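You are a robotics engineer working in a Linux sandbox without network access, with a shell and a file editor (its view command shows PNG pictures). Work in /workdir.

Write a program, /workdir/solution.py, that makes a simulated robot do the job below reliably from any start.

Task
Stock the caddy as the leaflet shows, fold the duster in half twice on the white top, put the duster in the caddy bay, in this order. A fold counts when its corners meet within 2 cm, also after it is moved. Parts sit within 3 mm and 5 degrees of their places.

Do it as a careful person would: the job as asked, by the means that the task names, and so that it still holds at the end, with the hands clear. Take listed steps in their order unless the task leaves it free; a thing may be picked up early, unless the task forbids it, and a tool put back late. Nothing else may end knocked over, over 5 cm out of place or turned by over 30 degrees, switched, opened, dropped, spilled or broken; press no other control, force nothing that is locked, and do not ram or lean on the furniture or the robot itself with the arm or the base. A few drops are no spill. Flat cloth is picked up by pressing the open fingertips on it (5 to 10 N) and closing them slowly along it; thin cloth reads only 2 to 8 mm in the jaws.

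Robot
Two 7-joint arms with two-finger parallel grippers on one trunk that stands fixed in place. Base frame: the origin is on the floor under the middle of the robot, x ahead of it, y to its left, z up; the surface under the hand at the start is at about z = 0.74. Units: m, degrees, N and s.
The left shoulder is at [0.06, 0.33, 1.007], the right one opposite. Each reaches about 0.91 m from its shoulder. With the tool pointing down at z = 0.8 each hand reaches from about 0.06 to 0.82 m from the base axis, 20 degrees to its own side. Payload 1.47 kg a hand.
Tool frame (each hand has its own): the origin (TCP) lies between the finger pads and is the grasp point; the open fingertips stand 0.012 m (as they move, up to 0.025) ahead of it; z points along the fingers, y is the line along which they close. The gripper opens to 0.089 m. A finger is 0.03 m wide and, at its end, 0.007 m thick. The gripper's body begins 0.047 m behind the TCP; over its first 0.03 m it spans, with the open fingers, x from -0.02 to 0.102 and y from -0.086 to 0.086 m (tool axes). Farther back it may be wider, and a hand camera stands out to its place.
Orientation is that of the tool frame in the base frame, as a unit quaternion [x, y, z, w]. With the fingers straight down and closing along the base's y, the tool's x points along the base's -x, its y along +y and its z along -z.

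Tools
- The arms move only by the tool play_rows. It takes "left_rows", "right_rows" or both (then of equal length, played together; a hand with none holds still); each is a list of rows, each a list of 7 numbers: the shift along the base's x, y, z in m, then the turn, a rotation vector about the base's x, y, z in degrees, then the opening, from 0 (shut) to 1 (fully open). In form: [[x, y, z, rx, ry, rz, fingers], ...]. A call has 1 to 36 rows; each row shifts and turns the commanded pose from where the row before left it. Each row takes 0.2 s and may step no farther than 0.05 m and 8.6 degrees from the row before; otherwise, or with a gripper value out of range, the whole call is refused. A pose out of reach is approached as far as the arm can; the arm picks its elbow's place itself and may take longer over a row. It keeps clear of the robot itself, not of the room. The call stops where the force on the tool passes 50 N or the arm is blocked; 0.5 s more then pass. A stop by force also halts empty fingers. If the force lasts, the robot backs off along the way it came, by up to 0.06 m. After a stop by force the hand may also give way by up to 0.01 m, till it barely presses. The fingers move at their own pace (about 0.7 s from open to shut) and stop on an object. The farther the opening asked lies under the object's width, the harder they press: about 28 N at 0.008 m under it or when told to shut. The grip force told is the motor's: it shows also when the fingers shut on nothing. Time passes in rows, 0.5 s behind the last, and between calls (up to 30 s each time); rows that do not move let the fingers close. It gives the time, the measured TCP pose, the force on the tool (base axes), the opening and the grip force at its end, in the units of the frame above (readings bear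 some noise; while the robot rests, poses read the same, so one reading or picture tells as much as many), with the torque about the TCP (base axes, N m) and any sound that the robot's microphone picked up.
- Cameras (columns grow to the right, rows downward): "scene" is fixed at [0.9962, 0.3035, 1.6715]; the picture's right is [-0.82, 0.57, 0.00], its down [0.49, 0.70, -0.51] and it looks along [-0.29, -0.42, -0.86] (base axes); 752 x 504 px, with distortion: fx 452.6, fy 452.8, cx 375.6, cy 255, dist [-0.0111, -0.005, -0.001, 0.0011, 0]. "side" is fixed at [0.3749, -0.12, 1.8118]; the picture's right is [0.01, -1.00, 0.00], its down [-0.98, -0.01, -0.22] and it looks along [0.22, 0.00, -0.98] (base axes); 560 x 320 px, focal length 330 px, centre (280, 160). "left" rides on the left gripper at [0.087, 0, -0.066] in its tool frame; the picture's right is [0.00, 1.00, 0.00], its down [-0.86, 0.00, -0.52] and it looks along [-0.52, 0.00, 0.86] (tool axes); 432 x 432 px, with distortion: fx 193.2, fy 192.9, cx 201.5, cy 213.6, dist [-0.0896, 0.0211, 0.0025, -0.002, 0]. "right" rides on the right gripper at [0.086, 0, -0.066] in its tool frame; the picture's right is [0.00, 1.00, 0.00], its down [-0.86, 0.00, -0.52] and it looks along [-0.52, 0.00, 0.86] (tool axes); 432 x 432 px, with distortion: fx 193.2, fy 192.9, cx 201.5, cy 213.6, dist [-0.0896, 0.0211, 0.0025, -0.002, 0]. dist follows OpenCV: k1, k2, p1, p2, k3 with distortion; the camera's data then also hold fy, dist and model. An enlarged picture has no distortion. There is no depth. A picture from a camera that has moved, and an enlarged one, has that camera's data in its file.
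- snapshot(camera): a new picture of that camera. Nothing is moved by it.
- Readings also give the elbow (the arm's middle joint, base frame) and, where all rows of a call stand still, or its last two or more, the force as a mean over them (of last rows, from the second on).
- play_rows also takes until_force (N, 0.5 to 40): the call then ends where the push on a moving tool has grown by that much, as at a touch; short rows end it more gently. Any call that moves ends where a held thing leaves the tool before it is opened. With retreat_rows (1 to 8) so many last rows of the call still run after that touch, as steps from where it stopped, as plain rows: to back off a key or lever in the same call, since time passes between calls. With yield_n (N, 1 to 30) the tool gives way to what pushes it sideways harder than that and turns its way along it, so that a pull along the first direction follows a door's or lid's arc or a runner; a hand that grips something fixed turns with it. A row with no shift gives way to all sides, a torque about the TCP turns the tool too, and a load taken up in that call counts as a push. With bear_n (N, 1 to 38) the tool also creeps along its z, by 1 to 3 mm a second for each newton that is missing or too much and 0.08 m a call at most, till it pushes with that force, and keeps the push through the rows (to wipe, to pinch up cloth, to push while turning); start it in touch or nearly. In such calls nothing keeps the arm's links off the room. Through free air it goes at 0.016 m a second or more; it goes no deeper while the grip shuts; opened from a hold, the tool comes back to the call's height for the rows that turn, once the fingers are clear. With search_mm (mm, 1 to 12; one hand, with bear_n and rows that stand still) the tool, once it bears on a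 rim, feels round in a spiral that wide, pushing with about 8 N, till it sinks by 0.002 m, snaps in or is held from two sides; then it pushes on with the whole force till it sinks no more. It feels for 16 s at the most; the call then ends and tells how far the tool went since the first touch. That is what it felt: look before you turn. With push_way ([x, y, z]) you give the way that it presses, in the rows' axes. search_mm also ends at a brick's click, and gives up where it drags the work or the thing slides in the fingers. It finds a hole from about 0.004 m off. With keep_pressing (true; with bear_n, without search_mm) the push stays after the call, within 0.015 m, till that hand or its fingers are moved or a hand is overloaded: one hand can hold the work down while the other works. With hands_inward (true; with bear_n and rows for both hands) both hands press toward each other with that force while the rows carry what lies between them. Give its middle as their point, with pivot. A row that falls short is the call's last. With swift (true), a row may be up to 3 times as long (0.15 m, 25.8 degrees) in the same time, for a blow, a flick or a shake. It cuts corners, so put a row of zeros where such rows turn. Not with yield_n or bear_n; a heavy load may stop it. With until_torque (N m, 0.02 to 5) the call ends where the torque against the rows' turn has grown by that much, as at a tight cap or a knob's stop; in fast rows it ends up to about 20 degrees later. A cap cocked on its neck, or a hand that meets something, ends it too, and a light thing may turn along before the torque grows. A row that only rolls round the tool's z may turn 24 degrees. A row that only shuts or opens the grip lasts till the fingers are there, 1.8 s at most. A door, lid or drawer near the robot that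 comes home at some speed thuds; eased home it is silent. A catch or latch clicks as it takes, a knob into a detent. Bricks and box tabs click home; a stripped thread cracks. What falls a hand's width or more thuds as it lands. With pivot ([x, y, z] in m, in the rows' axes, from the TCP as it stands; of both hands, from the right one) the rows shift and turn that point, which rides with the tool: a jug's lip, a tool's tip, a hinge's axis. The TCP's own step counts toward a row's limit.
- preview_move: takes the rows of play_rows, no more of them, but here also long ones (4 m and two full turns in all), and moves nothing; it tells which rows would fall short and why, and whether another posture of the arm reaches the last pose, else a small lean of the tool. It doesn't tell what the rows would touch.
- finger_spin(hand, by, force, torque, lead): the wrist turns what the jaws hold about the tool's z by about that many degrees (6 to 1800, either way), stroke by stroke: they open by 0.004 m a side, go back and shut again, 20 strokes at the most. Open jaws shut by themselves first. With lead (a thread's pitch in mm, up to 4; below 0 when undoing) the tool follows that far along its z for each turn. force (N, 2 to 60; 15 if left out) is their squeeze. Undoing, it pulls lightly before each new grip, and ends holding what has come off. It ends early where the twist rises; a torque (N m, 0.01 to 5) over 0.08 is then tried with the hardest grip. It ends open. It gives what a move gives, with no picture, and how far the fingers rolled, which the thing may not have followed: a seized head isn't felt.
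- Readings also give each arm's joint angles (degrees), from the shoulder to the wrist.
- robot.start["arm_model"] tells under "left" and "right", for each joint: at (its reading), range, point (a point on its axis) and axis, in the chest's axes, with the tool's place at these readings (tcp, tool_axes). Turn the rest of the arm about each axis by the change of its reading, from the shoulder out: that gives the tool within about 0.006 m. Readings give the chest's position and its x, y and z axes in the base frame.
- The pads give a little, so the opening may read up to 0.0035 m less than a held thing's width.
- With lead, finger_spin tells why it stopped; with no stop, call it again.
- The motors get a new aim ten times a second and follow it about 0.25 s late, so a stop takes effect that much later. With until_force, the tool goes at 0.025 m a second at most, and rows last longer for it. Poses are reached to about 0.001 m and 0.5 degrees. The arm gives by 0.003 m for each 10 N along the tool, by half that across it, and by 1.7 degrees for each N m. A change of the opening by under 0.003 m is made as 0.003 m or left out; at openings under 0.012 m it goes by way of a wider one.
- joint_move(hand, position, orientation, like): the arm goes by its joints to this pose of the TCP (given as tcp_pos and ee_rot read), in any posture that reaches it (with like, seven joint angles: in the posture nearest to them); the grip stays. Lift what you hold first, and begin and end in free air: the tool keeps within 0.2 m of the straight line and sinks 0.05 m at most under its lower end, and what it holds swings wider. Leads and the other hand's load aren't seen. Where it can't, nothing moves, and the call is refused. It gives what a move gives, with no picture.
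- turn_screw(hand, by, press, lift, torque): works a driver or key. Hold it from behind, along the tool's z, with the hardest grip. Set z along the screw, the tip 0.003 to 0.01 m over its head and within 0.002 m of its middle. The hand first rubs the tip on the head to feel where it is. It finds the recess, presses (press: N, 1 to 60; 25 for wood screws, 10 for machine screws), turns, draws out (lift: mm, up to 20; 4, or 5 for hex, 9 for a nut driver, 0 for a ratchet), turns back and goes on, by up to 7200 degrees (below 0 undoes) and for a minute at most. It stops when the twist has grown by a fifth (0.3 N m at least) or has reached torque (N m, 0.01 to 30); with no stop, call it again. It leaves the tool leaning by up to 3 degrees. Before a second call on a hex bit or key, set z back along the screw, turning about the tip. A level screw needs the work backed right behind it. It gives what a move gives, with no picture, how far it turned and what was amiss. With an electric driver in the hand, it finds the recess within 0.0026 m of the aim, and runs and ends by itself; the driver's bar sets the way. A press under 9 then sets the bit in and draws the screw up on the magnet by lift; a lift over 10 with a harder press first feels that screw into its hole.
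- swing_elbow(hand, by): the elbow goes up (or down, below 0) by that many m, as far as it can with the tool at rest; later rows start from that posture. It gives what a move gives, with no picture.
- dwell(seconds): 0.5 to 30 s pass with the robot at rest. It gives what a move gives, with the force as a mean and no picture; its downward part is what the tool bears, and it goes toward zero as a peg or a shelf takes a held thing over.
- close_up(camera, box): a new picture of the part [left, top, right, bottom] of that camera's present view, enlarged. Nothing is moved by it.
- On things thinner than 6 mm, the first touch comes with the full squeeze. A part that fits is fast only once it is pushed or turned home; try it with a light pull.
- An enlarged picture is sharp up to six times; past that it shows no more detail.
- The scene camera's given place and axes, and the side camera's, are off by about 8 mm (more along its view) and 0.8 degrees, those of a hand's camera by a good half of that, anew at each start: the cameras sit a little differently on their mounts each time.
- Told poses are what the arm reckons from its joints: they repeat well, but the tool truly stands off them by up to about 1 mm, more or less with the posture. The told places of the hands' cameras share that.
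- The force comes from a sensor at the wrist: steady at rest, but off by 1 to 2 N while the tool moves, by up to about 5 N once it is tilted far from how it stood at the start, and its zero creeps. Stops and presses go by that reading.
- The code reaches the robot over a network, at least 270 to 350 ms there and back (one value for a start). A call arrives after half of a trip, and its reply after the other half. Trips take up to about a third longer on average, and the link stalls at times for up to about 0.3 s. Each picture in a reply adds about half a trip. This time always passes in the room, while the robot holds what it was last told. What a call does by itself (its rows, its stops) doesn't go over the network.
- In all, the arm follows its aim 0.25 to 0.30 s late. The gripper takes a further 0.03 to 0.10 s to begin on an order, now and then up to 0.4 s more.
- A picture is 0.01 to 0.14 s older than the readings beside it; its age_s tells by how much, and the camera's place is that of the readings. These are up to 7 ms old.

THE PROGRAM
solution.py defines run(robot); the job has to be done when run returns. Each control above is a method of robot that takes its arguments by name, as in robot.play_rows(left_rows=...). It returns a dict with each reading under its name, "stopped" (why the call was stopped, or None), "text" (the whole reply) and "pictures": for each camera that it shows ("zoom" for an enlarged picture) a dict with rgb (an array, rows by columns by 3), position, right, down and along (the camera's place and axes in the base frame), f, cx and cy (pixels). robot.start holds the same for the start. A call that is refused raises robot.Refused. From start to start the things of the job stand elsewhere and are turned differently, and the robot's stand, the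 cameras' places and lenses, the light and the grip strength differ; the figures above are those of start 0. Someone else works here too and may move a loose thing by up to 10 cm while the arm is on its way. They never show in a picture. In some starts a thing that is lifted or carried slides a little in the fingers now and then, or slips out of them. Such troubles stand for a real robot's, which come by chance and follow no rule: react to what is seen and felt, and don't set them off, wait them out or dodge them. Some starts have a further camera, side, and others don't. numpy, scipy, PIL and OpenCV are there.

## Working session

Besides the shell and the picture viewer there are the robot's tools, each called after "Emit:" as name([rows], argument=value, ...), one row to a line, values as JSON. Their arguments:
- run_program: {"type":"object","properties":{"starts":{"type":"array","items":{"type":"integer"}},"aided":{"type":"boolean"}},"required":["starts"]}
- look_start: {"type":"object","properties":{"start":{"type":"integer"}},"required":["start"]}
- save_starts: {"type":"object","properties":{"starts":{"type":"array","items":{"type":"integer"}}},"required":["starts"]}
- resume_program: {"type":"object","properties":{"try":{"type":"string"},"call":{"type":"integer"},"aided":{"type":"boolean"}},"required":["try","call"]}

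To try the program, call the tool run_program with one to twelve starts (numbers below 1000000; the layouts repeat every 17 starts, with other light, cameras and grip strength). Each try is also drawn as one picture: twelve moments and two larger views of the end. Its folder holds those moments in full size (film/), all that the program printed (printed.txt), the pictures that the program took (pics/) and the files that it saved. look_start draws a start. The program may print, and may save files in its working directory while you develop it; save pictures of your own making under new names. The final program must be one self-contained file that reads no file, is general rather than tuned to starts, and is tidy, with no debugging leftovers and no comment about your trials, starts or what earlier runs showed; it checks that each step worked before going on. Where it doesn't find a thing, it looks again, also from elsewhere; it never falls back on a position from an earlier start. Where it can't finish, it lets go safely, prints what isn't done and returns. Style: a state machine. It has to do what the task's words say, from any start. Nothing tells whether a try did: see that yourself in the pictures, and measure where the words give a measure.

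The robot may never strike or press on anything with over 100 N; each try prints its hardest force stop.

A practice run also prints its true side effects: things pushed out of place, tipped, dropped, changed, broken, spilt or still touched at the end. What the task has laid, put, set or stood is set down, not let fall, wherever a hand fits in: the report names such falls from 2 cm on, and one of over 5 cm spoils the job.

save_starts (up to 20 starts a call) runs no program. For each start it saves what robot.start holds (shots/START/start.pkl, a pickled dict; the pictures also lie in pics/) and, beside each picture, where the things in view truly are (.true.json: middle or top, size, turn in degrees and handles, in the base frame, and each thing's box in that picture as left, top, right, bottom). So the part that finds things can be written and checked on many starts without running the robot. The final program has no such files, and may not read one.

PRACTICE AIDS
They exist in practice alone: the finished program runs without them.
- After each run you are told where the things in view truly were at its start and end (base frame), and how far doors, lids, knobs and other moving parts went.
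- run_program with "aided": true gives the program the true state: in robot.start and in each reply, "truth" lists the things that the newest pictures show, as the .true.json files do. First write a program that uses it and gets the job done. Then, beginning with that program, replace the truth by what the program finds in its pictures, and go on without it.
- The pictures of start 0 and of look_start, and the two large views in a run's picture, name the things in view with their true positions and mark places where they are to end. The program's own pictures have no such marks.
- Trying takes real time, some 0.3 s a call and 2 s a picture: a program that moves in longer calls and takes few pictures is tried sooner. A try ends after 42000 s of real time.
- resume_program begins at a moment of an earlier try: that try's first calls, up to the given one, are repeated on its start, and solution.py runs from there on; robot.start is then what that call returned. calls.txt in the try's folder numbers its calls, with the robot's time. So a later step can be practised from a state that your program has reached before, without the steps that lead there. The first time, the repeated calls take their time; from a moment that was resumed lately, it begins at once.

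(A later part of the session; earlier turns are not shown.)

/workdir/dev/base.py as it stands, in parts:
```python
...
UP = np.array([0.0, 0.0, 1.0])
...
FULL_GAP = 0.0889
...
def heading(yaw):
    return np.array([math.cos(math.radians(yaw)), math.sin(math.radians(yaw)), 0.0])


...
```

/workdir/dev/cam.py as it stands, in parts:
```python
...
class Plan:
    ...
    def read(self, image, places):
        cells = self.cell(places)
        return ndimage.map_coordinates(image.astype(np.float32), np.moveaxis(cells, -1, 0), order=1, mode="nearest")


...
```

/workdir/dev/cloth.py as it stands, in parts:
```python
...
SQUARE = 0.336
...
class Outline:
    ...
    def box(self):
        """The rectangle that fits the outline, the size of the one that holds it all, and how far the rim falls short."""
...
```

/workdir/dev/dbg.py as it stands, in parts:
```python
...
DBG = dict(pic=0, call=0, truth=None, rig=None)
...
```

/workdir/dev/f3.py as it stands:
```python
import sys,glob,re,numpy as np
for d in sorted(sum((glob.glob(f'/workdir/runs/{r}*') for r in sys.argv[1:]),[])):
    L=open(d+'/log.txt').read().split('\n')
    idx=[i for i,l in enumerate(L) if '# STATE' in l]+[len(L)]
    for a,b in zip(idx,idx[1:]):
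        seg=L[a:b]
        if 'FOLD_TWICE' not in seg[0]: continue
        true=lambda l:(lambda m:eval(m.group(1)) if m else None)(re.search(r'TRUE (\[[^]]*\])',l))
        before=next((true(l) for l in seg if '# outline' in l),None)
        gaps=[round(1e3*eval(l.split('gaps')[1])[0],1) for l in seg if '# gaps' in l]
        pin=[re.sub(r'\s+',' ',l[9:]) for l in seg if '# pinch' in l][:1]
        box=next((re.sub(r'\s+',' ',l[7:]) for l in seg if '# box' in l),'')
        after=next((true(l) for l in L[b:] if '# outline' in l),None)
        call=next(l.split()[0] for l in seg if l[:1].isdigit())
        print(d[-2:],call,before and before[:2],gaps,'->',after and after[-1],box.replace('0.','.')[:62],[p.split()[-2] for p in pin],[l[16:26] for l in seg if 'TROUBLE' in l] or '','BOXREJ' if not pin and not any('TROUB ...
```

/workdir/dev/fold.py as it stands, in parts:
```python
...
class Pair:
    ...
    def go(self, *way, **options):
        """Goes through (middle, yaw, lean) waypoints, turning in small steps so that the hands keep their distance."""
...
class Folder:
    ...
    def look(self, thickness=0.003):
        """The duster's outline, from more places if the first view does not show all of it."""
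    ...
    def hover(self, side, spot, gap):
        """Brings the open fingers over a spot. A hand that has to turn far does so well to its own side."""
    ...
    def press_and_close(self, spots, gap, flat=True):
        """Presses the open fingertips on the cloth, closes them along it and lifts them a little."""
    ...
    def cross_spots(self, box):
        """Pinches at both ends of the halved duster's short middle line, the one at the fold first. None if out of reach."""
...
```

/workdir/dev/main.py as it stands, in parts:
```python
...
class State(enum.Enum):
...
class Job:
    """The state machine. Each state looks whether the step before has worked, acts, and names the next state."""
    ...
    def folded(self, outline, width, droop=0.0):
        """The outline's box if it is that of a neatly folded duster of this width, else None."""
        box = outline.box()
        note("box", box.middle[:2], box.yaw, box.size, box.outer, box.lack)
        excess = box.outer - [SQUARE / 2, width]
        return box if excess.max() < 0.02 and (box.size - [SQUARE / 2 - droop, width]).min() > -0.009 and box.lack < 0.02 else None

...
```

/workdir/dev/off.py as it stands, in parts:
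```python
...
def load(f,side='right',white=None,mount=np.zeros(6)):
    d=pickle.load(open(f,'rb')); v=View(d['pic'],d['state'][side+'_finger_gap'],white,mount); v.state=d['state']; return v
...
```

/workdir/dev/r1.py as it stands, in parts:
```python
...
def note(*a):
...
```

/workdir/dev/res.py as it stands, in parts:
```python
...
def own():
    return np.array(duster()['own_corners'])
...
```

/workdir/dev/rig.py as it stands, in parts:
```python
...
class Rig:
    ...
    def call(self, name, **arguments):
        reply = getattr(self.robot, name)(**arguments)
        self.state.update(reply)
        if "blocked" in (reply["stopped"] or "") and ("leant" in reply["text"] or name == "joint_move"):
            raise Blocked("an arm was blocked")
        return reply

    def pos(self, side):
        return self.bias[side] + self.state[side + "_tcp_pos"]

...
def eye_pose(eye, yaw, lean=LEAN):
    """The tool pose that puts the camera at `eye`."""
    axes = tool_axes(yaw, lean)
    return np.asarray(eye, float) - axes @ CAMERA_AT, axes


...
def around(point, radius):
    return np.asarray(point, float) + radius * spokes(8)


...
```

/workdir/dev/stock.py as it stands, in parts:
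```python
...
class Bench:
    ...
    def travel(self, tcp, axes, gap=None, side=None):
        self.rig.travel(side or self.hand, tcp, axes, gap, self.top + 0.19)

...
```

```bash
cd /workdir/dev; cat stock.py | sed -n 1,215p
```

```text
# ---------------------------------------------------------------- what is on the top

Grip = collections.namedtuple("Grip", "tcp yaw lean gap width")


class Bench:
    """What is known of the top and the things on it."""

    def __init__(self, rig):
        self.rig = rig
        self.top, self.front = 0.74, None
        self.caddy, self.hand = None, "right"
        self.parts, self.seated, self.duster = [], set(), []

    def park(self, side, over_top=False):
        """Takes a hand out of the way, to the side or, while something may still cling to it, to a place over the top."""
        x, y = (0.63, 0.37) if over_top else (0.46, 0.33)
        place = np.array([x, y * OUTWARD[side], self.top + 0.34])
        if math.dist(self.rig.pos(side), place) > 0.01:
            self.rig.swing(side, place, tool_axes(0, LEAN))

    def rise(self, side, height):
        here = self.rig.pos(side)
        if here[2] < self.top + height - 0.003:
            self.rig.go(side, (at_height(here, self.top + height),))

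    def travel(self, tcp, axes, gap=None, side=None):
        self.rig.travel(side or self.hand, tcp, axes, gap, self.top + 0.19)

    def look_down(self, eye, yaw, at):
        """A picture of the points `at` by the working hand, from the place `eye` or as near to it as the arm gets."""
        rig, side = self.rig, self.hand
        poses = [eye_pose(eye - back * heading(rig.azimuth(side, eye)), yaw, lean)
                 for back in np.arange(0, 0.4, 0.02) for lean in (LEAN, 40)]
        self.rise(side, 0.11)
        self.travel(*next(pose for pose in poses if rig.slack(side, *pose) > 0.005), FULL_GAP)
        return rig.look(side, at)

    def find_caddy(self):
        rig, views = self.rig, []
        for side in SIDES:
            self.rise(side, 0.2)
            self.park(side)
            rig.grip(side, FULL_GAP)
            views.append(rig.look(side))
        for x, y in ((0.6, -0.35), (0.6, 0.35), (0.6, 0.0), (None, None)):
            self.caddy = find_caddy(views, self.top)
            if self.caddy is not None:
                self.hand = "left" if self.caddy.origin[1] > 0 else "right"
                return
            if x is not None:
                side = "left" if y > 0 else "right"
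                rig.go(side, ([x, y, self.top + 0.3], tool_axes(0, LEAN)))
                views.append(rig.look(side))
                self.park(side)
        raise Trouble("the caddy was not found")

    def block_corners(self):
        return self.caddy.world([[a, b, 0] for a in (-0.09, 0.035) for b in (-0.135, 0.135)])

    def calibrate(self):
        """Learns how the working hand's camera sits, and the top's height, from several views of the block."""
        rig, side, views = self.rig, self.hand, []
        for distance, yaw, lean in ((0.21, 0, 30), (0.21, 45, 30), (0.25, 50, 48), (0.19, 0, 18), (0.21, -45, 30),
                                    (0.25, -50, 48)):
            pose = aim_pose(self.caddy.origin, distance, self.caddy.yaw + yaw, lean)
            if rig.slack(side, *pose) > 0:
                self.travel(*pose)
                views.append(rig.look(side, self.block_corners()))
        if len(views) < 3:
            raise Trouble("the caddy is out of reach")
        rough, _, _ = fit_caddy(views[:1], self.caddy, np.zeros(6))
        caddy, mount, share = fit_caddy(views, rough, np.zeros(6), True, reaches=(0.014, 0.01, 0.005, 0.0025, 0.0015))
        note("calibrated", caddy.origin, caddy.yaw, mount, share)
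        if share < 0.6:
            raise Trouble("the caddy's edges were not made out")
        self.caddy, rig.mount[side], self.top = caddy, mount, caddy.origin[2] - Caddy.BLOCK

    def track_caddy(self, view, others=()):
        """Brings the caddy's pose up to date from a view of its block. Tells whether the edges fit."""
        filled = [index for kind, index in self.seated if kind is CAPACITOR]
        for reaches in ((0.004, 0.002, 0.0015), (0.012, 0.006, 0.003, 0.0015)):
            view.hide([p.hull(0.002) for p in (*self.stocked(), *others)])
            caddy, _, share = fit_caddy([view], self.caddy, self.rig.mount[self.hand], filled=filled, reaches=reaches)
            view.hide([])
            note("caddy", caddy.origin, caddy.yaw, share)
            if share > 0.62:
                self.caddy = caddy
                return True
        return False

    def relocate_caddy(self):
        """Finds the caddy anew from high above."""
        views = []
        for aside in (0.0, 0.12, -0.12):
            eye = self.caddy.world([-0.16, aside, 0.3])
            views.append(self.look_down(eye, 0, around(at_height(eye, self.top) + [0.06, 0, 0], 0.3)))
            if self.track_caddy(views[-1]):
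                return
            self.caddy = find_caddy(views, self.top) or self.caddy
            if self.track_caddy(views[-1]):
                return

    def seat(self, kind, index):
        """A part as it sits in its place."""
        if kind is CAPACITOR:
            return Part(kind, self.caddy.world([0, index * Caddy.PITCH, kind.pin]))
        return Part(kind, self.caddy.world([Caddy.PIN_ROW, index * Caddy.PITCH, 0]))

    def stocked(self):
        return [self.seat(*place) for place in self.seated]

    def levels(self):
        """The heights at which a loose part may rest, each with the test for where that can be."""
        def free_block(xy):
            ok = self.caddy.on_block(xy, 0.005)
            for part in self.stocked():
                ok &= np.linalg.norm(xy - part.foot[:2], axis=-1) > 0.022
            return ok

        def free_top(xy):
            reach = np.linalg.norm(xy - self.rig.shoulder[self.hand][:2], axis=-1)
            return (self.caddy.distance(xy) > 0.008) & (self.inland(xy) > 0.004) & (reach < 0.89)

        return [(self.top, free_top),
                (self.top + Caddy.FLOOR, lambda xy: self.caddy.in_bay(xy, 0.008)), (self.top + Caddy.BLOCK, free_block)]

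    def level_of(self, part):
        return min(self.levels(), key=lambda level: abs(level[0] - part.level))

    def inland(self, points):
        """How far points lie behind the top's near edge."""
        return points[..., 0] - self.front[0] - self.front[1] * points[..., 1]

    def detect(self, views, low, high, level, allowed, close=False):
        """What looks like a part on a level, standing or lying."""
        standing = find_parts(views, low, high, level, allowed, 0.001 if close else 0.0015)
        for view in views:
            view.hide([] if close else [p.hull(0.002) for p in self.stocked() + standing if p.score > 0.88])
        lying = find_lying(views, low, high, level, allowed, *((0.001, 5) if close else (0.002, 10)))
        for view in views:
            view.hide([])
        return standing + lying

    def survey(self, wide):
        """Finds the loose parts beside the caddy; if `wide`, also farther off and on the caddy."""
        out, views = OUTWARD[self.hand], []
        eyes = [(0.66, 0.2), (0.66, 0.0), (0.56, 0.1)]
        if wide:
            eyes += [(0.58, -0.16), (0.8, 0.08), (0.8, 0.36), (0.7, 0.56), (0.6, 0.38)]
        for x, y in eyes:
            eye = np.array([x, y * out, self.top + 0.33])
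            views.append(self.look_down(eye, 0, at_height(eye, self.top) + [[0.3, 0, 0], [-0.15, 0.24, 0], [-0.15, -0.24, 0]]))
        self.front = self.front or find_front(views, self.top)
        half = 0.55 if wide else 0.36
        low, high = [self.front[0] - 0.04, 0.1 * out - half], [0.97, 0.1 * out + half]
        finds = [p for level in self.levels()[:3 if wide else 1] for p in self.detect(views, low, high, *level)]
        self.parts = apart([p for p in finds if p.score > 0.6], lambda p: p.score - 0.2 * p.lying)
        plan = Plan(low, high, 0.012)
        yellow = plan.mean(views, self.top + 0.01, lambda view: view.yellow > 0.17)[0] > 0.6
        heights = np.minimum(ndimage.distance_transform_edt(yellow) * plan.step, 0.065)
        self.duster = [solid(xy, self.top + z, 0.008) for xy, z in zip(plan.xy[yellow], heights[yellow])]
        note("survey", self.front, len(self.duster), [(p.kind.name, p.middle.round(3).tolist(), p.lying and round(bearing_of(p.axis)), round(float(p.score), 2)) for p in self.parts])

    def close_look(self, part, yaw):
        """Looks at a part and its neighbours from right above. Gives the part as seen, or None if it is not there."""
        view = self.look_down(at_height(part.middle, self.top + 0.215) - 0.01 * heading(yaw), yaw,
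                              around(at_height(part.middle, part.level + 0.03), 0.085))
        finds = self.detect([view], part.middle - 0.075, part.middle + 0.075, *self.level_of(part), True)
        fits = [verified(p, view) for p in finds]
        fresh = apart([p for p in fits if p.score > 0.6])
        note("close look", [(p.kind.name, p.middle.round(4).tolist(), p.lying and round(bearing_of(p.axis)), round(float(p.score), 2)) for p in fits])
        fresh = [p.reversed() if p.lying and p.axis @ part.axis < 0 else p for p in fresh]
        self.parts = fresh + [p for p in self.parts if p is not part and all(math.dist(p.middle[:2], q.middle[:2]) > (
            0.04 if p.lying or q.lying else 0.02) for q in fresh)]
        same = [p for p in fresh if p.kind is part.kind and math.dist(p.middle[:2], part.middle[:2]) < 0.025]
        return same[0] if same else None

    def solids(self, near, skip=None):
        """The things in the way around a place."""
        things = [p.solid() for p in self.parts + self.stocked() if p is not skip] + self.duster
        return np.array(self.caddy.solids() + [s for s in things if math.dist(s[:2], near[:2]) < 0.18])

    def slab(self):
        """The top itself, as a solid."""
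        ahead = -math.degrees(math.atan(self.front[1]))
        return solid([self.front[0], 0, 0] + heading(ahead), self.top, 0.0, (1.0, 2.0), ahead)

    def best_grip(self, part, grips):
        """Of (grip, merit) pairs, the one that is best when room for the hand counts too; with its merit."""
        solids, best = self.solids(part.middle, part), (None, -np.inf)
        for grip, merit in grips:
            axes = tool_axes(grip.yaw, grip.lean)
            if merit + 0.006 < best[1] or abs(wrap(grip.yaw - self.rig.azimuth(self.hand, grip.tcp))) > 105:
                continue
            if min(self.rig.slack(self.hand, grip.tcp + up * UP, axes) for up in (0, 0.06)) > 0.008:
                room = room_among(solids, grip.tcp + hand_points(grip.gap) @ axes.T)
                if room > 0.0005 and merit + min(room, 0.006) > best[1]:
                    best = grip, merit + min(room, 0.006)
        return best

    def upright_grips(self, part):
        """Grips with the fingers' lowest corners beside a standing part, as deep as its kind is gripped."""
        kind, straight = part.kind, self.rig.azimuth(self.hand, part.foot)
        for lean, play, yaw in itertools.product((LEAN, 40, 50), (0.006, 0.0035, 0.002), straight + np.arange(-100, 101, 5)):
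            corner = tool_axes(yaw, lean) @ [-0.0142, 0, tip_length(2 * kind.radius) - 0.0005]
            tcp = part.foot + (kind.height - kind.grip_depth) * UP + (lean - 45) * 0.0002 * heading(yaw) - corner
            merit = 0.6 * play - 0.00002 * abs(yaw - (straight + self.caddy.yaw) / 2) - 0.0003 * (lean - LEAN)
            yield Grip(tcp, yaw, lean, 2 * (kind.radius + play), 2 * kind.radius), merit

    def lying_grip(self, part, quarter, lean, shift, play):
        """A grip on a lying part, across it or by its ends, with the fingers just clear of what it lies on."""
        yaw = bearing_of(part.axis) + 90 * quarter
```

```bash
cd /workdir/dev; python3 f3.py 065 | cut -c1-210; echo; ./ll 058_start32 "" 230 | sed -n 1,80p
```

```text
42 379 [4, 5] [4.0, 2.3] -> 305  [.5863 .0466] .0406 [.1655 .3348] [.1733 .3389] .0054 ['0'] ['fingers di'] 
42 732 [5, 7] [3.6, 2.6] -> 309  [.5868 .0484] .4628 [.1661 .3326] [.1735 .3382] .0052 ['0'] ['fingers di'] 
42 945 [5, 13] [3.6, 2.3] -> 317  [.5863 .0498] -.4066 [.165 .333] [.1733 .3362] .0043 ['0'] ['fingers di'] 
43 413 [8, 13] [4.3, 3.2] -> 44  [.5837 .0477] .098 [.1651 .3333] [.1714 .3371] .0056 ['0']  
43 666 [11, 20] [1.9, 7.2] -> 146  [.5869 .0542] -.3005 [.1669 .3339] [.1736 .3433] .0116 ['0']  
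44 279 [2, 8] [3.9, 2.7] -> 290  [.5847 .0487] -.1819 [.1662 .3332] [.173 .339] .0039 ['0'] ['fingers di'] 
44 395 [7, 20] [3.9, 4.5] -> 23  [.5843 .0513] .0529 [.1662 .3339] [.172 .338] .0057 ['0']  
44 834 [4, 11] [2.4, 2.4] -> 324  [.5855 .0519] -.84 [.1663 .3335] [.1733 .3377] .005 ['0'] ['fingers di'] 
45 359 [4, 6] [4.0, 2.5] -> 328  [.5854 .0534] -.7319 [.166 .334] [.17 .338] .0066 ['0'] ['fingers di'] 
45 473 [7, 10] [4.5, 2.5] -> 300  [.5853 .0536] -1.0992 [.1662 .3338] [.1732 .3401] .0058 ['0'] ['fingers di'] 
45 653 [2, 6] [2.5, 2.5] -> 327  [.5845 .0523] -.1694 [.1654 .3318] [.1734 .3362] .0047 ['0'] ['fingers di'] 
45 832 [5, 8] [2.5, 2.7] -> 330  [.5844 .0505] -.2609 [.1651 .334 ] [.172 .3369] .0044 ['0'] ['fingers di'] 
46 249 [5, 11] [3.9, 4.4] -> 24  [.5822 .05 ] .2194 [.1676 .3326] [.1754 .3383] .0052 ['0']  
46 702 [6, 10] [4.4, 2.3] -> 316  [.5811 .0499] -.24 [.1658 .3341] [.174 .338] .0054 ['0'] ['fingers di'] 
47 294 [3, 14] [3.6, 2.5] -> 317  [.5834 .0505] .1981 [.1662 .3325] [.1728 .336 ] .0053 ['0'] ['fingers di'] 
47 499 [5, 11] [] -> 338  [.5831 .0485] .6402 [.1649 .333 ] [.17 .338] .0047 [] ['se was not'] 
47 522 [5, 11] [2.5, 3.1] -> 315  [.5833 .0492] .6034 [.1651 .3344] [.17 .338] .0059 ['0'] ['fingers di'] 
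47 661 [10, 22] [2.8, 4.8] -> 35  [.5819 .0538] 1.1185 [.1639 .3344] [.1723 .3389] .0062 ['0']  
47 948 [5, 5] [4.8, 2.5] -> 290  [.5839 .0493] 1.1839 [.1661 .3341] [.1726 .3376] .0054 ['0'] ['fingers di'] 
48 394 [5, 8] [3.9, 2.8] -> 327  [.5822 .0505] -.1152 [.1662 .3326] [.1751 .34 ] .0043 ['0'] ['fingers di'] 
48 519 [6, 7] [3.9, 2.5] -> 318  [.5839 .053 ] -.9066 [.1663 .3321] [.1747 .3398] .0048 ['0'] ['fingers di'] 
48 734 [8, 9] [3.9, 3.9] -> 18  [.5827 .0528] -.0649 [.1649 .3321] [.1734 .3382] .0049 ['0']  
49 508 [3, 14] [3.5, 3.2] -> None  [.5855 .0473] .2497 [.1652 .3337] [.172 .336] .0048 ['0']  
50 339 [3, 8] [4.8, 3.5] -> 29  [.5852 .0512] .3082 [.1647 .3329] [.174 .336] .0051 ['0']  
50 716 [10, 18] [3.5, 2.6] -> 311  [.5867 .0539] -.0349 [.1657 .3343] [.1734 .3402] .0093 ['0'] ['fingers di'] 
50 830 [7, 11] [7.7, 10.2] -> 152  [.5836 .0496] -1.0748 [.1634 .3328] [.1698 .3441] .0147 ['0']  
51 361 [9, 12] [4.4, 3.6] -> 134  [.5868 .05 ] .0684 [.165 .3335] [.172 .34 ] .0045 ['0']  
52 271 [4, 10] [4.1, 2.4] -> 320  [.584 .0497] .9231 [.167 .3329] [.175 .3371] .0051 ['0'] ['fingers di'] 
52 452 [9, 10] [4.1, 2.4] -> 307  [.5849 .0486] .2117 [.166 .3368] [.172 .34 ] .0037 ['0'] ['fingers di'] 
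52 806 [6, 10] [4.9, 2.4] -> 326  [.5827 .0499] .0234 [.165 .3352] [.1717 .3402] .0068 ['0'] ['fingers di'] 
52 942 [1, 11] [4.1, 2.4] -> 324  [.5827 .0513] .5127 [.165 .3334] [.172 .336] .0042 ['0'] ['fingers di'] 
53 380 [6, 7] [3.9, 2.3] -> 323  [.5834 .0507] .1376 [.1664 .3338] [.1734 .3403] .0045 ['0'] ['fingers di'] 
53 720 [6, 10] [2.1, 2.8] -> 322  [.5826 .0467] .4466 [.1647 .3339] [.172 .34 ] .0047 ['0'] ['fingers di'] 

 # STATE FOLD_TWICE 511.8
256 t515.0/110 |r[.504 .120 .979] F[ . -.5 -.5] g88.4/0 
257 pic right 
 # outline .48 True [.585 .052] TRUE [7,8,330,331,336,337]
 # box [.585 .052] -.519 [.164 .332] [.171 .338] .004
 # rim .003 [.164 .332]
258 t517.5/112 |r[.654 .052 .844] F[-.6 1.3 .7] g43.5/0 
259 t521.6/114 |l[.490 .193 .887] F[.3 .4 .2] g46.7/0 
260 t526.4/117 |l[.490 .142 .856] F[. .7 .8] g46.7/0 
261 t527.9/117 |l[.520 .051 .846] F[-.3 . .5] g46.7/0 
262 t529.5/118 |r[.652 .051 .772] F[ .4 -.4 -.2] g43.5/0 
263 t530.9/121 |r[.653 .052 .761] F[-.5 -.3 .9] g43.5/0 
264 t538.9/150 |r[.654 .052 .762 ] F[.5 .3 8.2] g2.3/9 
 # gaps [2.3]
265 t540.4/154 |r[.652 .052 .775] F[ . -.6 -.2] g2.3/10 
 # SHOT 266 f2 far [7,11,319,323,329,333] [[23,-108,8][20,-112,3][23,221,1][25,211,6]]
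267 t542.5/162 |l[.520 .052 .775] F[ . -.2 .9] g46.7/0 
268 t544.4/169 |l[.520 .051 .769] F[-.2 -.3 3.9] g46.1/0 
269 t552.2/196 |l[.523 .054 .771] F[.1 2.4 9. ] g3.2/8 
 # gaps [3.2]
270 t555.1/206 |l[.521 .051 .767] F[.2 . 7.2] g46.4/0 
271 t556.1/209 |l[.519 .053 .793] F[.3 .1 .6] g45.5/0 |r[.652 .051 .786] F[ .2 -.1 -.5] g2.3/9 
 # SHOT 272 f2 undone [46,51,245,287,288,328] [[-9,-74,5][22,-115,5][18,213,1][-1,171,6]]
273 t557.6/214 |l[.521 .051 .775] F[. .3 1. ] g45.5/0 
274 t559.1/219 |l[.521 .051 .769] F[-2.4 1.5 8.3] g46.1/1 
275 t562.3/231 |l[.522 .052 .772 ] F[.1 .9 8. ] g6.1/18 
 # gaps [6.100]
276 t564.3/239 |l[.521 .052 .796] F[ 2. .2 -.3] g4.1/28 
 # SHOT 277 f2 held [45,48,195,237,239,279] [[-21,-50,-1][5,-91,5][-3,188,1][-15,145,5]]
278 t568.0/250 |l[.492 .051 .945] F[-.2 -.2 .3] g4.1/28 |r[.621 .051 .947 ] F[ . .1 -.1] g2.3/10 
279 t573.7/270 |l[.520 .048 .944 ] F[ . -1.5 .2] g4.1/28 |r[ .519 -.079 .944] F[-.3 1.4 -.2] g2.3/9 
280 t576.5/280 |l[.454 .049 .859] F[ .8 -1.8 .3] g4.1/28 |r[ .452 -.079 .861] F[-.3 .9 -.2] g2.3/9 
 # SHOT 281 f2 hang [9,44,47,49,53,53] [[-64,86,-17][-45,56,-57][-42,64,-60][-21,77,-20]]
 # lean -15
282 t581.3/302 |l[.663 .048 .774] F[-1.1 -1.3 5.2] g4.3/27 |r[ .662 -.079 .775] F[.1 1.8 1.1] g2.3/9 
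283 t583.9/311 |l[.663 .048 .775] F[.7 .4 .4] g29.6/0 |r[ .661 -.080 .774] F[-.4 -.5 . ] g29.9/0 
284 t586.6/316 |l[.663 .048 .862] F[.7 .4 .6] g29.6/0 |r[ .661 -.080 .863] F[-.4 .2 -.5] g29.9/0 
285 joint t589.4/318 |l[.523 .140 1.077] F[. .4 .6] g29.6/0 
286 joint t592.6/320 |l[.459 .329 1.079] F[-.3 .2 .7] g29.6/0 
287 joint t595.9/322 |r[ .463 -.330 1.075] F[ .3 -.4 -.3] g29.9/0 
 # SHOT 288 f2 laid [7,15,36,38,46,47] [[51,96,6][12,69,7][12,73,1][47,82,1]]
 # STATE STOW 595.9
289 t598.8/324 |r[ .504 -.019 .979] F[.6 . . ] g88.7/0 
290 pic right 
 # outline .25 True [ .593 -.002] TRUE [7,15,36,38,46,47]
 # box [ .593 -.001] -4.674 [.172 .169] [.180 .18 ] .017
291 joint t602.4/327 |r[ .464 -.329 1.075] F[-.1 -.1 -.3] g88.7/0 
```

```bash
cd /workdir/dev; for r in 059 060 061 062 063; do echo == $r; ./ll $r "gaps|SHOT.*(f2|f1 laid)|box|F\[.*[789]\.[0-9] ?\] g[0-9]\.|rim" 170; done
```

```text
== 059
471 t1145.9/2154 |l[.697 .158 .766] F[-.7 .1 7.5] g2.3/22 |r[ .696 -.141 .766] F[-4.2 .1 9.1] g2.9/17 
 # gaps [.002,.002]
 # SHOT 481 f1 laid [2,10,329,330,335,336] [[9,-115,3][9,-116,1][11,220,4][11,214,12]]
 # box [.587 .050] -.113 [.165 .333] [.171 .336] .003
 # rim .005 [.165 .333]
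490 t1200.5/2253 |r[.656 .051 .766] F[-1.3 1.2 8.1] g4.9/18 
 # gaps [4.899]
 # SHOT 492 f2 far [2,11,319,320,325,326] [[24,-109,3][23,-110,1][24,216,4][24,210,13]]
 # gaps [5.2]
 # SHOT 497 f2 held [2,15,277,279,290,292] [[10,-95,2][11,-97,1][7,195,4][4,182,11]]
 # SHOT 501 f2 hang [6,6,10,21,21,24] [[-41,64,-55][-41,63,-61][-35,63,-63][-22,66,-48]]
 # SHOT 508 f2 laid [2,5,7,8,10,11] [[17,74,6][14,71,3][13,71,1][23,75,1]]
 # box [ .591 -.009] -.708 [.167 .166] [.170 .169] .003
== 060
== 061
 # box [.585 .052] -.518 [.164 .332] [.171 .338] .004
 # rim .003 [.164 .332]
264 t534.4/26 |r[.665 .050 .762] F[ .6 -1.1 7.5] g2.3/22 
 # gaps [2.3]
 # gaps [2.3]
 # SHOT 266 f2 far [6,8,326,327,332,333] [[28,-110,8][26,-111,2][30,222,1][30,216,6]]
269 t544.1/65 |l[.522 .052 .770] F[.5 .4 9.3] g2.3/28 
 # gaps [2.3]
 # gaps [2.3]
 # SHOT 271 f2 held [9,29,282,290,302,310] [[-8,-79,6][13,-100,4][17,210,1][17,202,6]]
 # SHOT 275 f2 hang [36,41,130,142,151,156] [[-54,67,-51][-66,-72,-120][-31,-52,-125][-21,56,-54]]
 # SHOT 282 f2 laid [9,30,136,136,156,156] [[14,78,7][-43,-63,-28][-43,-36,-41][20,77,1]]
 # box [ .578 -.027] -1.371 [.188 .208] [.203 .220] .042
== 062
 # box [.585 .052] -.518 [.164 .332] [.171 .338] .004
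 # rim .003 [.164 .332]
 # gaps [7.5]
 # gaps [2.3]
 # SHOT 266 f2 far [7,7,326,326,331,331] [[26,-109,8][25,-109,1][31,222,1][31,217,6]]
 # gaps [6.100]
 # gaps [2.9]
 # SHOT 271 f2 held [9,17,265,272,278,285] [[3,-81,9][13,-94,4][4,191,1][5,184,6]]
 # SHOT 275 f2 hang [16,77,126,142,144,156] [[-45,65,-50][-76,-77,-106][-5,-51,-120][-37,51,-53]]
 # SHOT 281 f2 laid [11,71,128,138,179,189] [[15,77,7][-39,-103,-9][-52,-37,-32][11,69,1]]
 # box [ .569 -.034] -2.829 [.199 .216] [.216 .229] .046
== 063
245 t479.8/31 |l[.695 .152 .767 ] F[-1.1 .4 7.9] g2.3/21 |r[ .689 -.149 .767 ] F[ 1.4 -.1 7.4] g2.3/22 
 # gaps [.002,.002]
 # SHOT 255 f1 laid [7,7,331,332,336,337] [[11,-116,8][12,-117,1][10,220,1][9,215,6]]
 # box [.587 .050] .055 [.165 .331] [.173 .336 ] .004
 # rim .005 [.165 .331]
264 t527.3/123 |r[.658 .051 .767] F[-.7 -.5 7.9] g4.1/23 
 # gaps [4.100]
 # gaps [4.100]
 # SHOT 266 f2 far [7,7,323,324,328,329] [[26,-110,8][26,-111,1][25,218,1][24,213,6]]
 # gaps [8.7]
 # gaps [4.899]
 # SHOT 271 f2 held [6,9,293,294,300,301] [[12,-97,7][12,-98,1][11,203,1][10,196,6]]
 # SHOT 275 f2 hang [5,12,13,13,17,21] [[-58,62,-55][-48,59,-62][-44,59,-65][-37,61,-56]]
 # SHOT 281 f2 laid [1,6,7,10,10,13] [[10,68,11][10,68,5][9,68,4][18,72,1]]
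 # box [ .590 -.011] .264 [.167 .165] [.17 .17] .002
```

```bash
cd /workdir/dev; ./ll 065_start42 "" 200 | awk '/^37[0-9] /{p=1} p{print} /^41[0-9] /{exit}' | head -70
```

```text
370 t822.0/1387 |l[.695 .16 .766] F[.3 .7 .4] g2.3/24 |r[ .695 -.141 .768] F[-1.2 . .6] g2.3/20 
 # gaps [.002,.002]
371 t825.4/1398 |l[.656 .158 .945] F[.9 .8 .2] g2.3/24 |r[ .656 -.140 .945] F[-.9 . -.2] g2.3/20 
372 t830.2/1414 |l[.452 .198 .861] F[.8 .6 .1] g2.3/24 |r[ .453 -.100 .861] F[-.9 -.4 . ] g2.3/20 
 # hanging TRUE [13,33,317,324,326,334] [[-16,214,-51][-27,207,-52][-39,-119,-52][-16,-109,-31]]
374 t835.2/1434 |l[.660 .198 .775] F[-.2 .5 -.9] g2.3/24 |r[ .660 -.100 .774 ] F[-1.1 -.2 .9] g2.3/20 
375 t842.4/1452 |l[.660 .198 .775] F[-.1 .6 -.9] g30.0/0 |r[ .660 -.100 .774] F[-1.3 -.2 .6] g30.4/0 
376 t845.2/1456 |l[.67 .199 .888] F[-.1 .4 -1. ] g30.0/0 |r[ .667 -.101 .887] F[-1.2 -.1 .7] g30.4/0 
377 joint t848.4/1458 |l[.629 .37 1.079] F[1.1 .9 .9] g30.0/0 
378 joint t851.7/1460 |r[ .629 -.370 1.08 ] F[-.3 -.1 -.1] g30.4/0 
 # STATE FOLD_TWICE 851.7
379 t855.6/1462 |r[.504 .048 .979] F[-1. -.5 .1] g88.8/0 
380 pic right 
 # outline .49 True [.586 .046] TRUE [4,5,332,334,336,338] [[10,218,4][10,214,5][13,-120,5][11,-118,1]]
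 # box [.586 .046] .040 [.165 .334] [.173 .338] .005
381 joint t859.4/1465 |r[ .460 -.330 1.08 ] F[-.8 -.4 .2] g88.8/0 
382 t863.9/1467 |l[.465 .252 .840] F[1.4 .3 .6] g88.8/0 
383 pic left 
 # CORNER FOLD_TWICE [.503,.214] 135.0 135 54
384 t865.9/1468 |l[.490 .226 .851] F[.9 .5 . ] g88.8/0 
385 pic left 
 # CORNER FOLD_TWICE [.503,.214] 135.0 135 34
386 joint t870.1/1471 |l[.458 .329 1.079] F[1.1 1. 1. ] g88.8/0 
387 t875.4/1474 |r[ .464 -.159 .838] F[-.7 -.1 -.2] g88.8/0 
388 pic right 
 # CORNER FOLD_TWICE [.503,-.120] -135.0 -135 54
389 t877.5/1476 |r[ .492 -.133 .851] F[-1. .1 . ] g88.8/0 
390 pic right 
 # CORNER FOLD_TWICE [.503,-.120] -135.0 -135 34
391 joint t882.0/1479 |r[ .459 -.331 1.079] F[-.8 -.9 . ] g88.8/0 
392 t886.1/1481 |r[.657 .046 .845] F[-.9 . .4] g45.2/0 
393 t889.6/1483 |l[.492 .185 .887] F[ .5 .5 -.3] g44.9/0 
394 t892.8/1485 |l[.490 .137 .855] F[1.1 1.1 .7] g44.9/0 
395 t894.3/1485 |l[.522 .046 .846] F[1.3 1. 1. ] g44.9/0 
396 t895.6/1486 |l[.521 .045 .930] F[1. .8 .7] g44.9/0 
REFUSED joint_move it found no way there; nothing moved
398 t896.9/1487 |l[.523 .046 .929] F[1. .8 .6] g44.9/0 
399 t898.2/1488 |l[.521 .047 .846] F[1.1 .9 .4] g44.9/0 
400 pic right 
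 # pinch right [.656 .046] .040 0 1.0
401 pic left 
 # pinch left [.519 .046] 174.040 -25 1.0
402 t901.7/1492 |r[.654 .048 .768] F[-.2 .2 .4] g45.2/0 
403 t903.2/1495 |r[.654 .048 .765] F[-2.3 -1. 6.7] g45.5/0 
404 t906.4/1506 |r[.656 .049 .767 ] F[-.7 -.3 7.3] g4.0/24 
405 t908.3/1512 |r[.654 .048 .769 ] F[-1.1 . .5] g4.0/24 
 # gaps [.004]
406 t910.0/1517 |l[.522 .045 .774] F[.8 .7 .6] g44.9/0 
407 t911.5/1522 |l[.522 .046 .768] F[-.2 .8 7. ] g45.2/0 
408 t919.3/1557 |l[.523 .045 .770] F[ .8 -.4 8.9] g7.3/3 
409 t921.2/1565 |l[.522 .046 .773] F[1.4 .8 .5] g2.3/23 
 # gaps [.002]
410 t928.3/1584 |l[.522 .046 .773] F[1.1 .6 .5] g45.2/0 |r[.654 .048 .768] F[-1.2 .1 .4] g44.9/0 
```

```bash
cd /workdir/dev; ./ll 063 "" 170 | awk '/^24[0-9] /{p=1} p{print} /^272 /{exit}'; echo; ./ll 059 "" 170 | awk '/^48[4-9] /{p=1} p{print} /^498 /{exit}'
```

```text
240 t471.8/13 |l[.692 .154 .843] F[.4 .3 .8] g42.9/0 
241 pic left 
 # pinch left [.693 .153] 88.950 0 1.0
242 pic right 
 # pinch right [ .687 -.149] -91.049 0 1.0
243 t475.2/17 |l[.693 .153 .771] F[.3 .1 .4] g42.9/0 |r[ .687 -.151 .772] F[-.2 -.2 -.3] g43.5/0 
244 t476.6/20 |l[.694 .153 .766 ] F[-1.1 .4 5.5] g43.2/0 |r[ .688 -.150 .766 ] F[-2. -1.2 5.5] g43.5/1 
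245 t479.8/31 |l[.695 .152 .767 ] F[-1.1 .4 7.9] g2.3/21 |r[ .689 -.149 .767 ] F[ 1.4 -.1 7.4] g2.3/22 
246 t481.2/37 |l[.694 .153 .768] F[.4 . .2] g2.3/21 |r[ .687 -.150 .767] F[-.1 -.3 .4] g2.3/22 
 # gaps [.002,.002]
247 t484.5/50 |l[.655 .152 .946] F[ .2 . -.3] g2.3/21 |r[ .649 -.149 .945] F[-.6 -.3 -.6] g2.3/22 
248 t489.1/65 |l[.453 .200 .861] F[.3 .1 .3] g2.3/21 |r[ .452 -.101 .861] F[ . -.3 -.3] g2.3/22 
 # SHOT 249 f1 hang [21,24,326,327,333,334] [[-47,-113,-54][-27,-114,-51][-9,219,-51][-31,213,-54]]
 # lean -15
250 t494.0/82 |l[.662 .200 .774] F[.6 . .2] g2.3/22 |r[ .662 -.100 .774] F[-.2 -.1 . ] g2.3/22 
251 t496.5/88 |l[.661 .200 .774] F[.9 . .2] g29.9/0 |r[ .662 -.100 .774] F[ . -.2 .2] g29.9/0 
252 t499.1/91 |l[.661 .200 .864] F[ 1. .1 -.1] g29.9/0 |r[ .662 -.100 .864] F[ . -.4 -.6] g29.9/0 
253 joint t502.0/92 |l[.459 .329 1.080] F[.1 .3 .7] g29.9/0 
254 joint t505.4/95 |r[ .460 -.330 1.080] F[ .2 -.2 -.3] g29.9/0 
 # SHOT 255 f1 laid [7,7,331,332,336,337] [[11,-116,8][12,-117,1][10,220,1][9,215,6]]
 # STATE FOLD_TWICE 505.4
256 t508.9/97 |r[.505 .050 .978] F[ . -.2 -.1] g88.4/0 
257 pic right 
 # outline .49 True [.587 .050] TRUE [7,7,331,332,336,337]
 # box [.587 .050] .055 [.165 .331] [.173 .336 ] .004
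 # rim .005 [.165 .331]
258 t511.4/99 |r[.656 .050 .844] F[.5 .1 .2] g43.5/0 
259 t514.9/101 |l[.492 .189 .886] F[.4 . .2] g44.4/0 
260 t519.6/104 |l[.492 .141 .857] F[-.1 .5 .7] g44.4/0 
261 t521.1/104 |l[.522 .049 .846] F[-.2 .4 .4] g44.4/0 
 # spot {'right': (array([.656,.050,. ]),np.float64(.055),0),'left': (array([.519,.050,. ]),np.float64(174.055),-25)}
262 t522.9/106 |r[.656 .05 .770] F[ .2 -.2 -.7] g43.5/0 
263 t524.3/109 |r[.657 .051 .766] F[-1.7 -1.7 6.1] g44.1/0 
264 t527.3/123 |r[.658 .051 .767] F[-.7 -.5 7.9] g4.1/23 
 # gaps [4.100]
265 t529.2/130 |r[.656 .050 .768] F[-.1 -.1 -.3] g4.1/23 
 # gaps [4.100]
 # SHOT 266 f2 far [7,7,323,324,328,329] [[26,-110,8][26,-111,1][25,218,1][24,213,6]]
267 t531.3/137 |l[.522 .050 .774] F[. .3 .7] g44.4/0 
268 t532.7/142 |l[.523 .050 .768] F[-2.4 .6 8.7] g44.7/1 
269 t540.6/187 |l[.524 .049 .770] F[ .1 -.7 6.8] g8.7/4 
 # gaps [8.7]
270 t542.4/198 |l[.522 .049 .773] F[-.2 . 1.1] g4.9/22 
 # gaps [4.899]
 # SHOT 271 f2 held [6,9,293,294,300,301] [[12,-97,7][12,-98,1][11,203,1][10,196,6]]
272 t546.4/218 |l[.493 .050 .945] F[-.2 -.1 .4] g4.9/22 |r[.625 .050 .946] F[ .1 . -.7] g4.1/22 

484 t1184.2/2232 |r[.655 .050 .843] F[-1.3 .4 1.2] g44.1/0 
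485 t1187.7/2234 |l[.493 .190 .886] F[ .9 . -.1] g44.7/0 
486 t1192.5/2237 |l[.491 .140 .857 ] F[ .4 -.3 .2] g44.7/0 
487 t1194.0/2238 |l[.522 .050 .846] F[ .5 -.1 .1] g44.7/0 
488 t1195.8/2239 |r[.655 .050 .771] F[-1.6 .3 .9] g44.1/0 
489 t1197.2/2242 |r[.655 .050 .766 ] F[-2.4 .2 5.5] g44.1/0 
490 t1200.5/2253 |r[.656 .051 .766] F[-1.3 1.2 8.1] g4.9/18 
 # gaps [4.899]
491 t1202.0/2259 |r[.654 .050 .768] F[-1.5 .5 .7] g4.9/18 
 # SHOT 492 f2 far [2,11,319,320,325,326] [[24,-109,3][23,-110,1][24,216,4][24,210,13]]
493 t1204.2/2268 |l[.522 .050 .774] F[ .5 -.1 .5] g44.7/0 
494 t1205.7/2274 |l[.523 .050 .769] F[-2. .1 7.9] g45.5/1 
495 t1209.0/2285 |l[.523 .05 .770] F[-.4 . 8. ] g5.2/28 
 # gaps [5.2]
496 t1210.9/2294 |l[.522 .050 .773] F[1.1 .1 .6] g4.9/28 
 # SHOT 497 f2 held [2,15,277,279,290,292] [[10,-95,2][11,-97,1][7,195,4][4,182,11]]
498 t1215.3/2311 |l[.493 .050 .945] F[ .5 -.5 -.1] g4.9/28 |r[.623 .050 .948] F[-1.7 .3 1. ] g4.9/18 
```

```bash
cd /workdir/dev; cat shots.py; cat > x25.py <<'EOF'

def shot(rig, tag, half=0.23):
    q = (np.array([0.56, 0.06, 0.79]) - SCENE['position']); z = q @ SCENE['along']
    u, v = SCENE['cx'] + SCENE['f'] * (q @ SCENE['right']) / z, SCENE['cy'] + SCENE['f'] * (q @ SCENE['down']) / z
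    h = SCENE['f'] * half / z; H, W = SCENE['rgb'].shape[:2]
    u, v = np.clip(u, h, W - h), np.clip(v, h, H - h)
    rig.call('close_up', camera='scene', box=[int(u - h), int(v - h), int(u + h), int(v + h)])
    tell(tag)
def tell(tag):
    c = own(); D = sorted(round(1e3 * math.dist(p, q)) for p, q in itertools.combinations(c, 2))
    note('SHOT', DBG['pic'], tag, D, np.round(1e3 * (c - [0.4965, 0, 0.74])).astype(int).tolist())
_resumed = resumed
def resumed(robot, start):
    global SCENE
    start = '065_start' + os.getcwd().split('start')[-1].split('/')[0] if start == 'cwd' else start
    SCENE = pickle.load(open(f'/workdir/runs/{start}/start.pkl', 'rb'))['pictures']['scene']
    return _resumed(robot, start)
Job.recover = lambda self: State.DONE
EOF
cat > x26.py <<'EOF'
def fold_twice(self):
    f, rig = self.folder, self.rig
    outline = self.look(); box = outline.box(); self.folded(outline, SQUARE)
    spots = f.cross_spots(box); way = heading(box.yaw)
    near, far = f.other, f.main
    f.hover(far, spots[far], 0.045)
    f.press_and_close({far: spots[far]}, 0.045)
    target = spots[near][0] + 0.74 * UP
    f.bench.travel(*eye_pose(target + [-0.14, 0.02, 0.10], 0, 80), FULL_GAP, near)
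    def see(tag):
        rig.look(near, around(target + [0.03, 0, 0.01], 0.09)); tell(tag)
    see('pinched')
    start = rig.pos(far)
    rig.go(far, (start + 0.012 * UP,), speed=0.05); see('lifted')
    for d in (0.015, 0.03, 0.045, 0.06):
        rig.go(far, (start + 0.012 * UP + d * way,), speed=0.05); see('drag %d' % (1e3 * d))
    shot(rig, 'all')
    return State.DONE
Job.fold_twice = fold_twice
Job.finish = lambda self: None
EOF
./gx 065_start44 278 FOLD_TWICE "x25.py x26.py"; tail -3 ../runs/065_start44/calls.txt; sed -n 276,281p ../runs/065_start44/calls.txt
```

```text
import sys,re,glob,cv2,numpy as np
ims=[]
for r in sys.argv[3:]:
    d=glob.glob(f'/workdir/runs/{r}*')[0]
    for l in open(d+'/log.txt'):
        m=re.search(r'SHOT (\d+) ([^[]*)',l)
        if m:
            im=cv2.resize(cv2.imread(f'{d}/c/{int(m.group(1)):03d}.png'),(int(sys.argv[2]),)*2,interpolation=cv2.INTER_AREA); cv2.putText(im,m.group(2),(3,14),0,0.5,(255,0,0),1); ims.append(im)
n=int(sys.argv[1]); ims+=[np.zeros_like(ims[0])]*(-len(ims)%n)
cv2.imwrite('/workdir/v/a.png',np.vstack([np.hstack(ims[i:i+n]) for i in range(0,len(ims),n)]))
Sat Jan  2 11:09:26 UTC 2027
985 2427.0 s joint_move
986 2428.8 s joint_move
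987 2430.5 s joint_move
276 580.0 s play_rows
277 583.2 s joint_move
278 586.5 s joint_move
279 589.7 s play_rows
280 590.0 s close_up
281 593.5 s joint_move
```

Emit:
resume_program(try="065_start44", call=278, aided=true)

```text
start 44: the program ran to its end; ended at 613 s after 12 calls; force stops 0; side effects: duster is still touched; picture: runs/066_start44/film.png
truly, at the start (base frame, m): spare capacitor middle [0.572, -0.195, 0.766], turned -98.0 degrees; spare capacitor middle [0.757, -0.123, 0.766], turned -105.0 degrees; spare capacitor middle [0.549, -0.072, 0.766], turned -66.0 degrees; spare capacitor middle [0.635, 0.04, 0.766], turned -106.0 degrees; spare capacitor middle [0.709, -0.127, 0.766], turned -91.0 degrees; spare bearing middle [0.56, -0.139, 0.745], turned -72.0 degrees; spare bearing middle [0.645, -0.141, 0.745], turned -124.0 degrees; spare bearing middle [0.724, -0.056, 0.745], turned -74.0 degrees; rubber bobbin middle [0.646, -0.024, 0.753], turned -84.0 degrees; rubber bobbin middle [0.807, -0.126, 0.753], turned -99.0 degrees; duster middle [0.671, 0.211, 0.761], its own corners [[0.72, 0.25, 0.741], [0.786, 0.159, 0.742], [0.646, 0.246, 0.792], [0.588, 0.315, 0.744]], 22% lying open; white top top [0.845, -0.065, 0.74], turned -90.0 degrees; caddy bay top [0.649, -0.375, 0.746], turned -90.0 degrees
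truly, at the end (base frame, m): spare capacitor middle [0.857, -0.422, 0.772], turned -107.0 degrees; spare capacitor middle [0.857, -0.471, 0.772], turned -112.0 degrees; spare capacitor middle [0.857, -0.279, 0.772], turned -78.0 degrees; spare capacitor middle [0.857, -0.327, 0.772], turned -124.0 degrees; spare capacitor middle [0.857, -0.375, 0.772], turned -98.0 degrees; spare bearing middle [0.799, -0.279, 0.773], turned -82.0 degrees; spare bearing middle [0.799, -0.327, 0.773], turned -133.0 degrees; spare bearing middle [0.799, -0.375, 0.773], turned -87.0 degrees; rubber bobbin middle [0.799, -0.422, 0.781], turned -98.0 degrees; rubber bobbin middle [0.799, -0.471, 0.781], turned -104.0 degrees; duster middle [0.588, 0.05, 0.742], its own corners [[0.519, -0.115, 0.742], [0.518, -0.113, 0.741], [0.52, 0.217, 0.741], [0.52, 0.212, 0.748]], 48% lying open; white top top [0.845, -0.065, 0.74], turned -90.0 degrees; caddy bay top [0.65, -0.375, 0.746], turned -90.0 degrees; wooden caddy middle [0.711, -0.375, 0.769], turned -90.0 degrees
FOLD_TWICE: a pose was not reached
```

```bash
cd /workdir/dev; python3 - <<'EOF'
s=open('x26.py').read()
s=s.replace("""    f.bench.travel(*eye_pose(target + [-0.14, 0.02, 0.10], 0, 80), FULL_GAP, near)
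""","""    f.hover(near, (spots[near][0] - 0.02 * way, *spots[near][1:]), FULL_GAP)
""")
open('x26.py','w').write(s)
EOF
./gx 065_start44 278 FOLD_TWICE "x25.py x26.py"
```

```text
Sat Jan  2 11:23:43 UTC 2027
```

Emit:
resume_program(try="065_start44", call=278, aided=true)

```text
start 44: the program ran to its end; ended at 621 s after 22 calls; force stops 0; side effects: duster is still touched; picture: runs/067_start44/film.png
truly, at the start (base frame, m): spare capacitor middle [0.572, -0.195, 0.766], turned -98.0 degrees; spare capacitor middle [0.757, -0.123, 0.766], turned -105.0 degrees; spare capacitor middle [0.549, -0.072, 0.766], turned -66.0 degrees; spare capacitor middle [0.635, 0.04, 0.766], turned -106.0 degrees; spare capacitor middle [0.709, -0.127, 0.766], turned -91.0 degrees; spare bearing middle [0.56, -0.139, 0.745], turned -72.0 degrees; spare bearing middle [0.645, -0.141, 0.745], turned -124.0 degrees; spare bearing middle [0.724, -0.056, 0.745], turned -74.0 degrees; rubber bobbin middle [0.646, -0.024, 0.753], turned -84.0 degrees; rubber bobbin middle [0.807, -0.126, 0.753], turned -99.0 degrees; duster middle [0.671, 0.211, 0.761], its own corners [[0.72, 0.25, 0.741], [0.786, 0.159, 0.742], [0.646, 0.246, 0.792], [0.588, 0.315, 0.744]], 22% lying open; white top top [0.845, -0.065, 0.74], turned -90.0 degrees; caddy bay top [0.649, -0.375, 0.746], turned -90.0 degrees
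truly, at the end (base frame, m): spare capacitor middle [0.857, -0.422, 0.772], turned -107.0 degrees; spare capacitor middle [0.857, -0.471, 0.772], turned -112.0 degrees; spare capacitor middle [0.857, -0.279, 0.772], turned -78.0 degrees; spare capacitor middle [0.857, -0.327, 0.772], turned -124.0 degrees; spare capacitor middle [0.857, -0.375, 0.772], turned -98.0 degrees; spare bearing middle [0.799, -0.279, 0.773], turned -82.0 degrees; spare bearing middle [0.799, -0.327, 0.773], turned -133.0 degrees; spare bearing middle [0.799, -0.375, 0.773], turned -87.0 degrees; rubber bobbin middle [0.799, -0.422, 0.781], turned -98.0 degrees; rubber bobbin middle [0.799, -0.471, 0.781], turned -104.0 degrees; duster middle [0.602, 0.049, 0.744], its own corners [[0.52, -0.099, 0.743], [0.52, -0.097, 0.742], [0.525, 0.2, 0.741], [0.525, 0.196, 0.748]], 44% lying open; white top top [0.845, -0.065, 0.74], turned -90.0 degrees; caddy bay top [0.65, -0.375, 0.746], turned -90.0 degrees; wooden caddy middle [0.711, -0.375, 0.769], turned -90.0 degrees
```

```bash
cd /workdir/dev; ./rr 067 4 330
```

```text
 # box [.584 .049] -.269 [.165 .333] [.17 .338] .003
 # gaps [.003]
 # SHOT 289 pinched [2,8,326,327,330,331] [[22,-114,2][21,-113,1][23,217,1][23,213,8]]
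 # SHOT 291 lifted [2,8,325,326,329,330] [[22,-114,2][21,-113,1][25,216,1][24,212,8]]
 # SHOT 293 drag 15 [2,9,303,305,308,310] [[23,-104,3][22,-102,2][26,206,1][26,201,8]]
294 t617.1/62 |r[.677 .047 .781] F[ .5 -.3 .4] g3.9/27 ['right hand out of reach,approached as far as the arm can: row 2 (row 2: the arm is stretched; short by .009 m and .0 degrees)']
 # SHOT 295 drag 30 [2,8,293,295,297,299] [[24,-99,3][24,-97,2][28,200,1][28,196,8]]
296 t618.7/68 |r[.677 .047 .781] F[ .5 -.3 .4] g3.9/27 ['right hand out of reach,approached as far as the arm can: row 1 (row 1: the arm is stretched; short by .007 m and .0 degrees)']
 # SHOT 297 drag 45 [2,8,293,295,297,299] [[24,-99,3][24,-97,2][28,200,1][28,196,8]]
298 t620.2/73 |r[.678 .047 .781] F[.5 . .3] g3.9/26 ['right hand out of reach,approached as far as the arm can: row 1 (row 1: the arm is stretched; short by .008 m and .0 degrees)']
 # SHOT 299 drag 60 [2,8,293,295,297,299] [[24,-99,3][24,-97,2][29,200,1][29,196,8]]
 # SHOT 300 all [2,8,293,295,297,299] [[24,-99,3][24,-97,2][29,200,1][29,196,8]]
```

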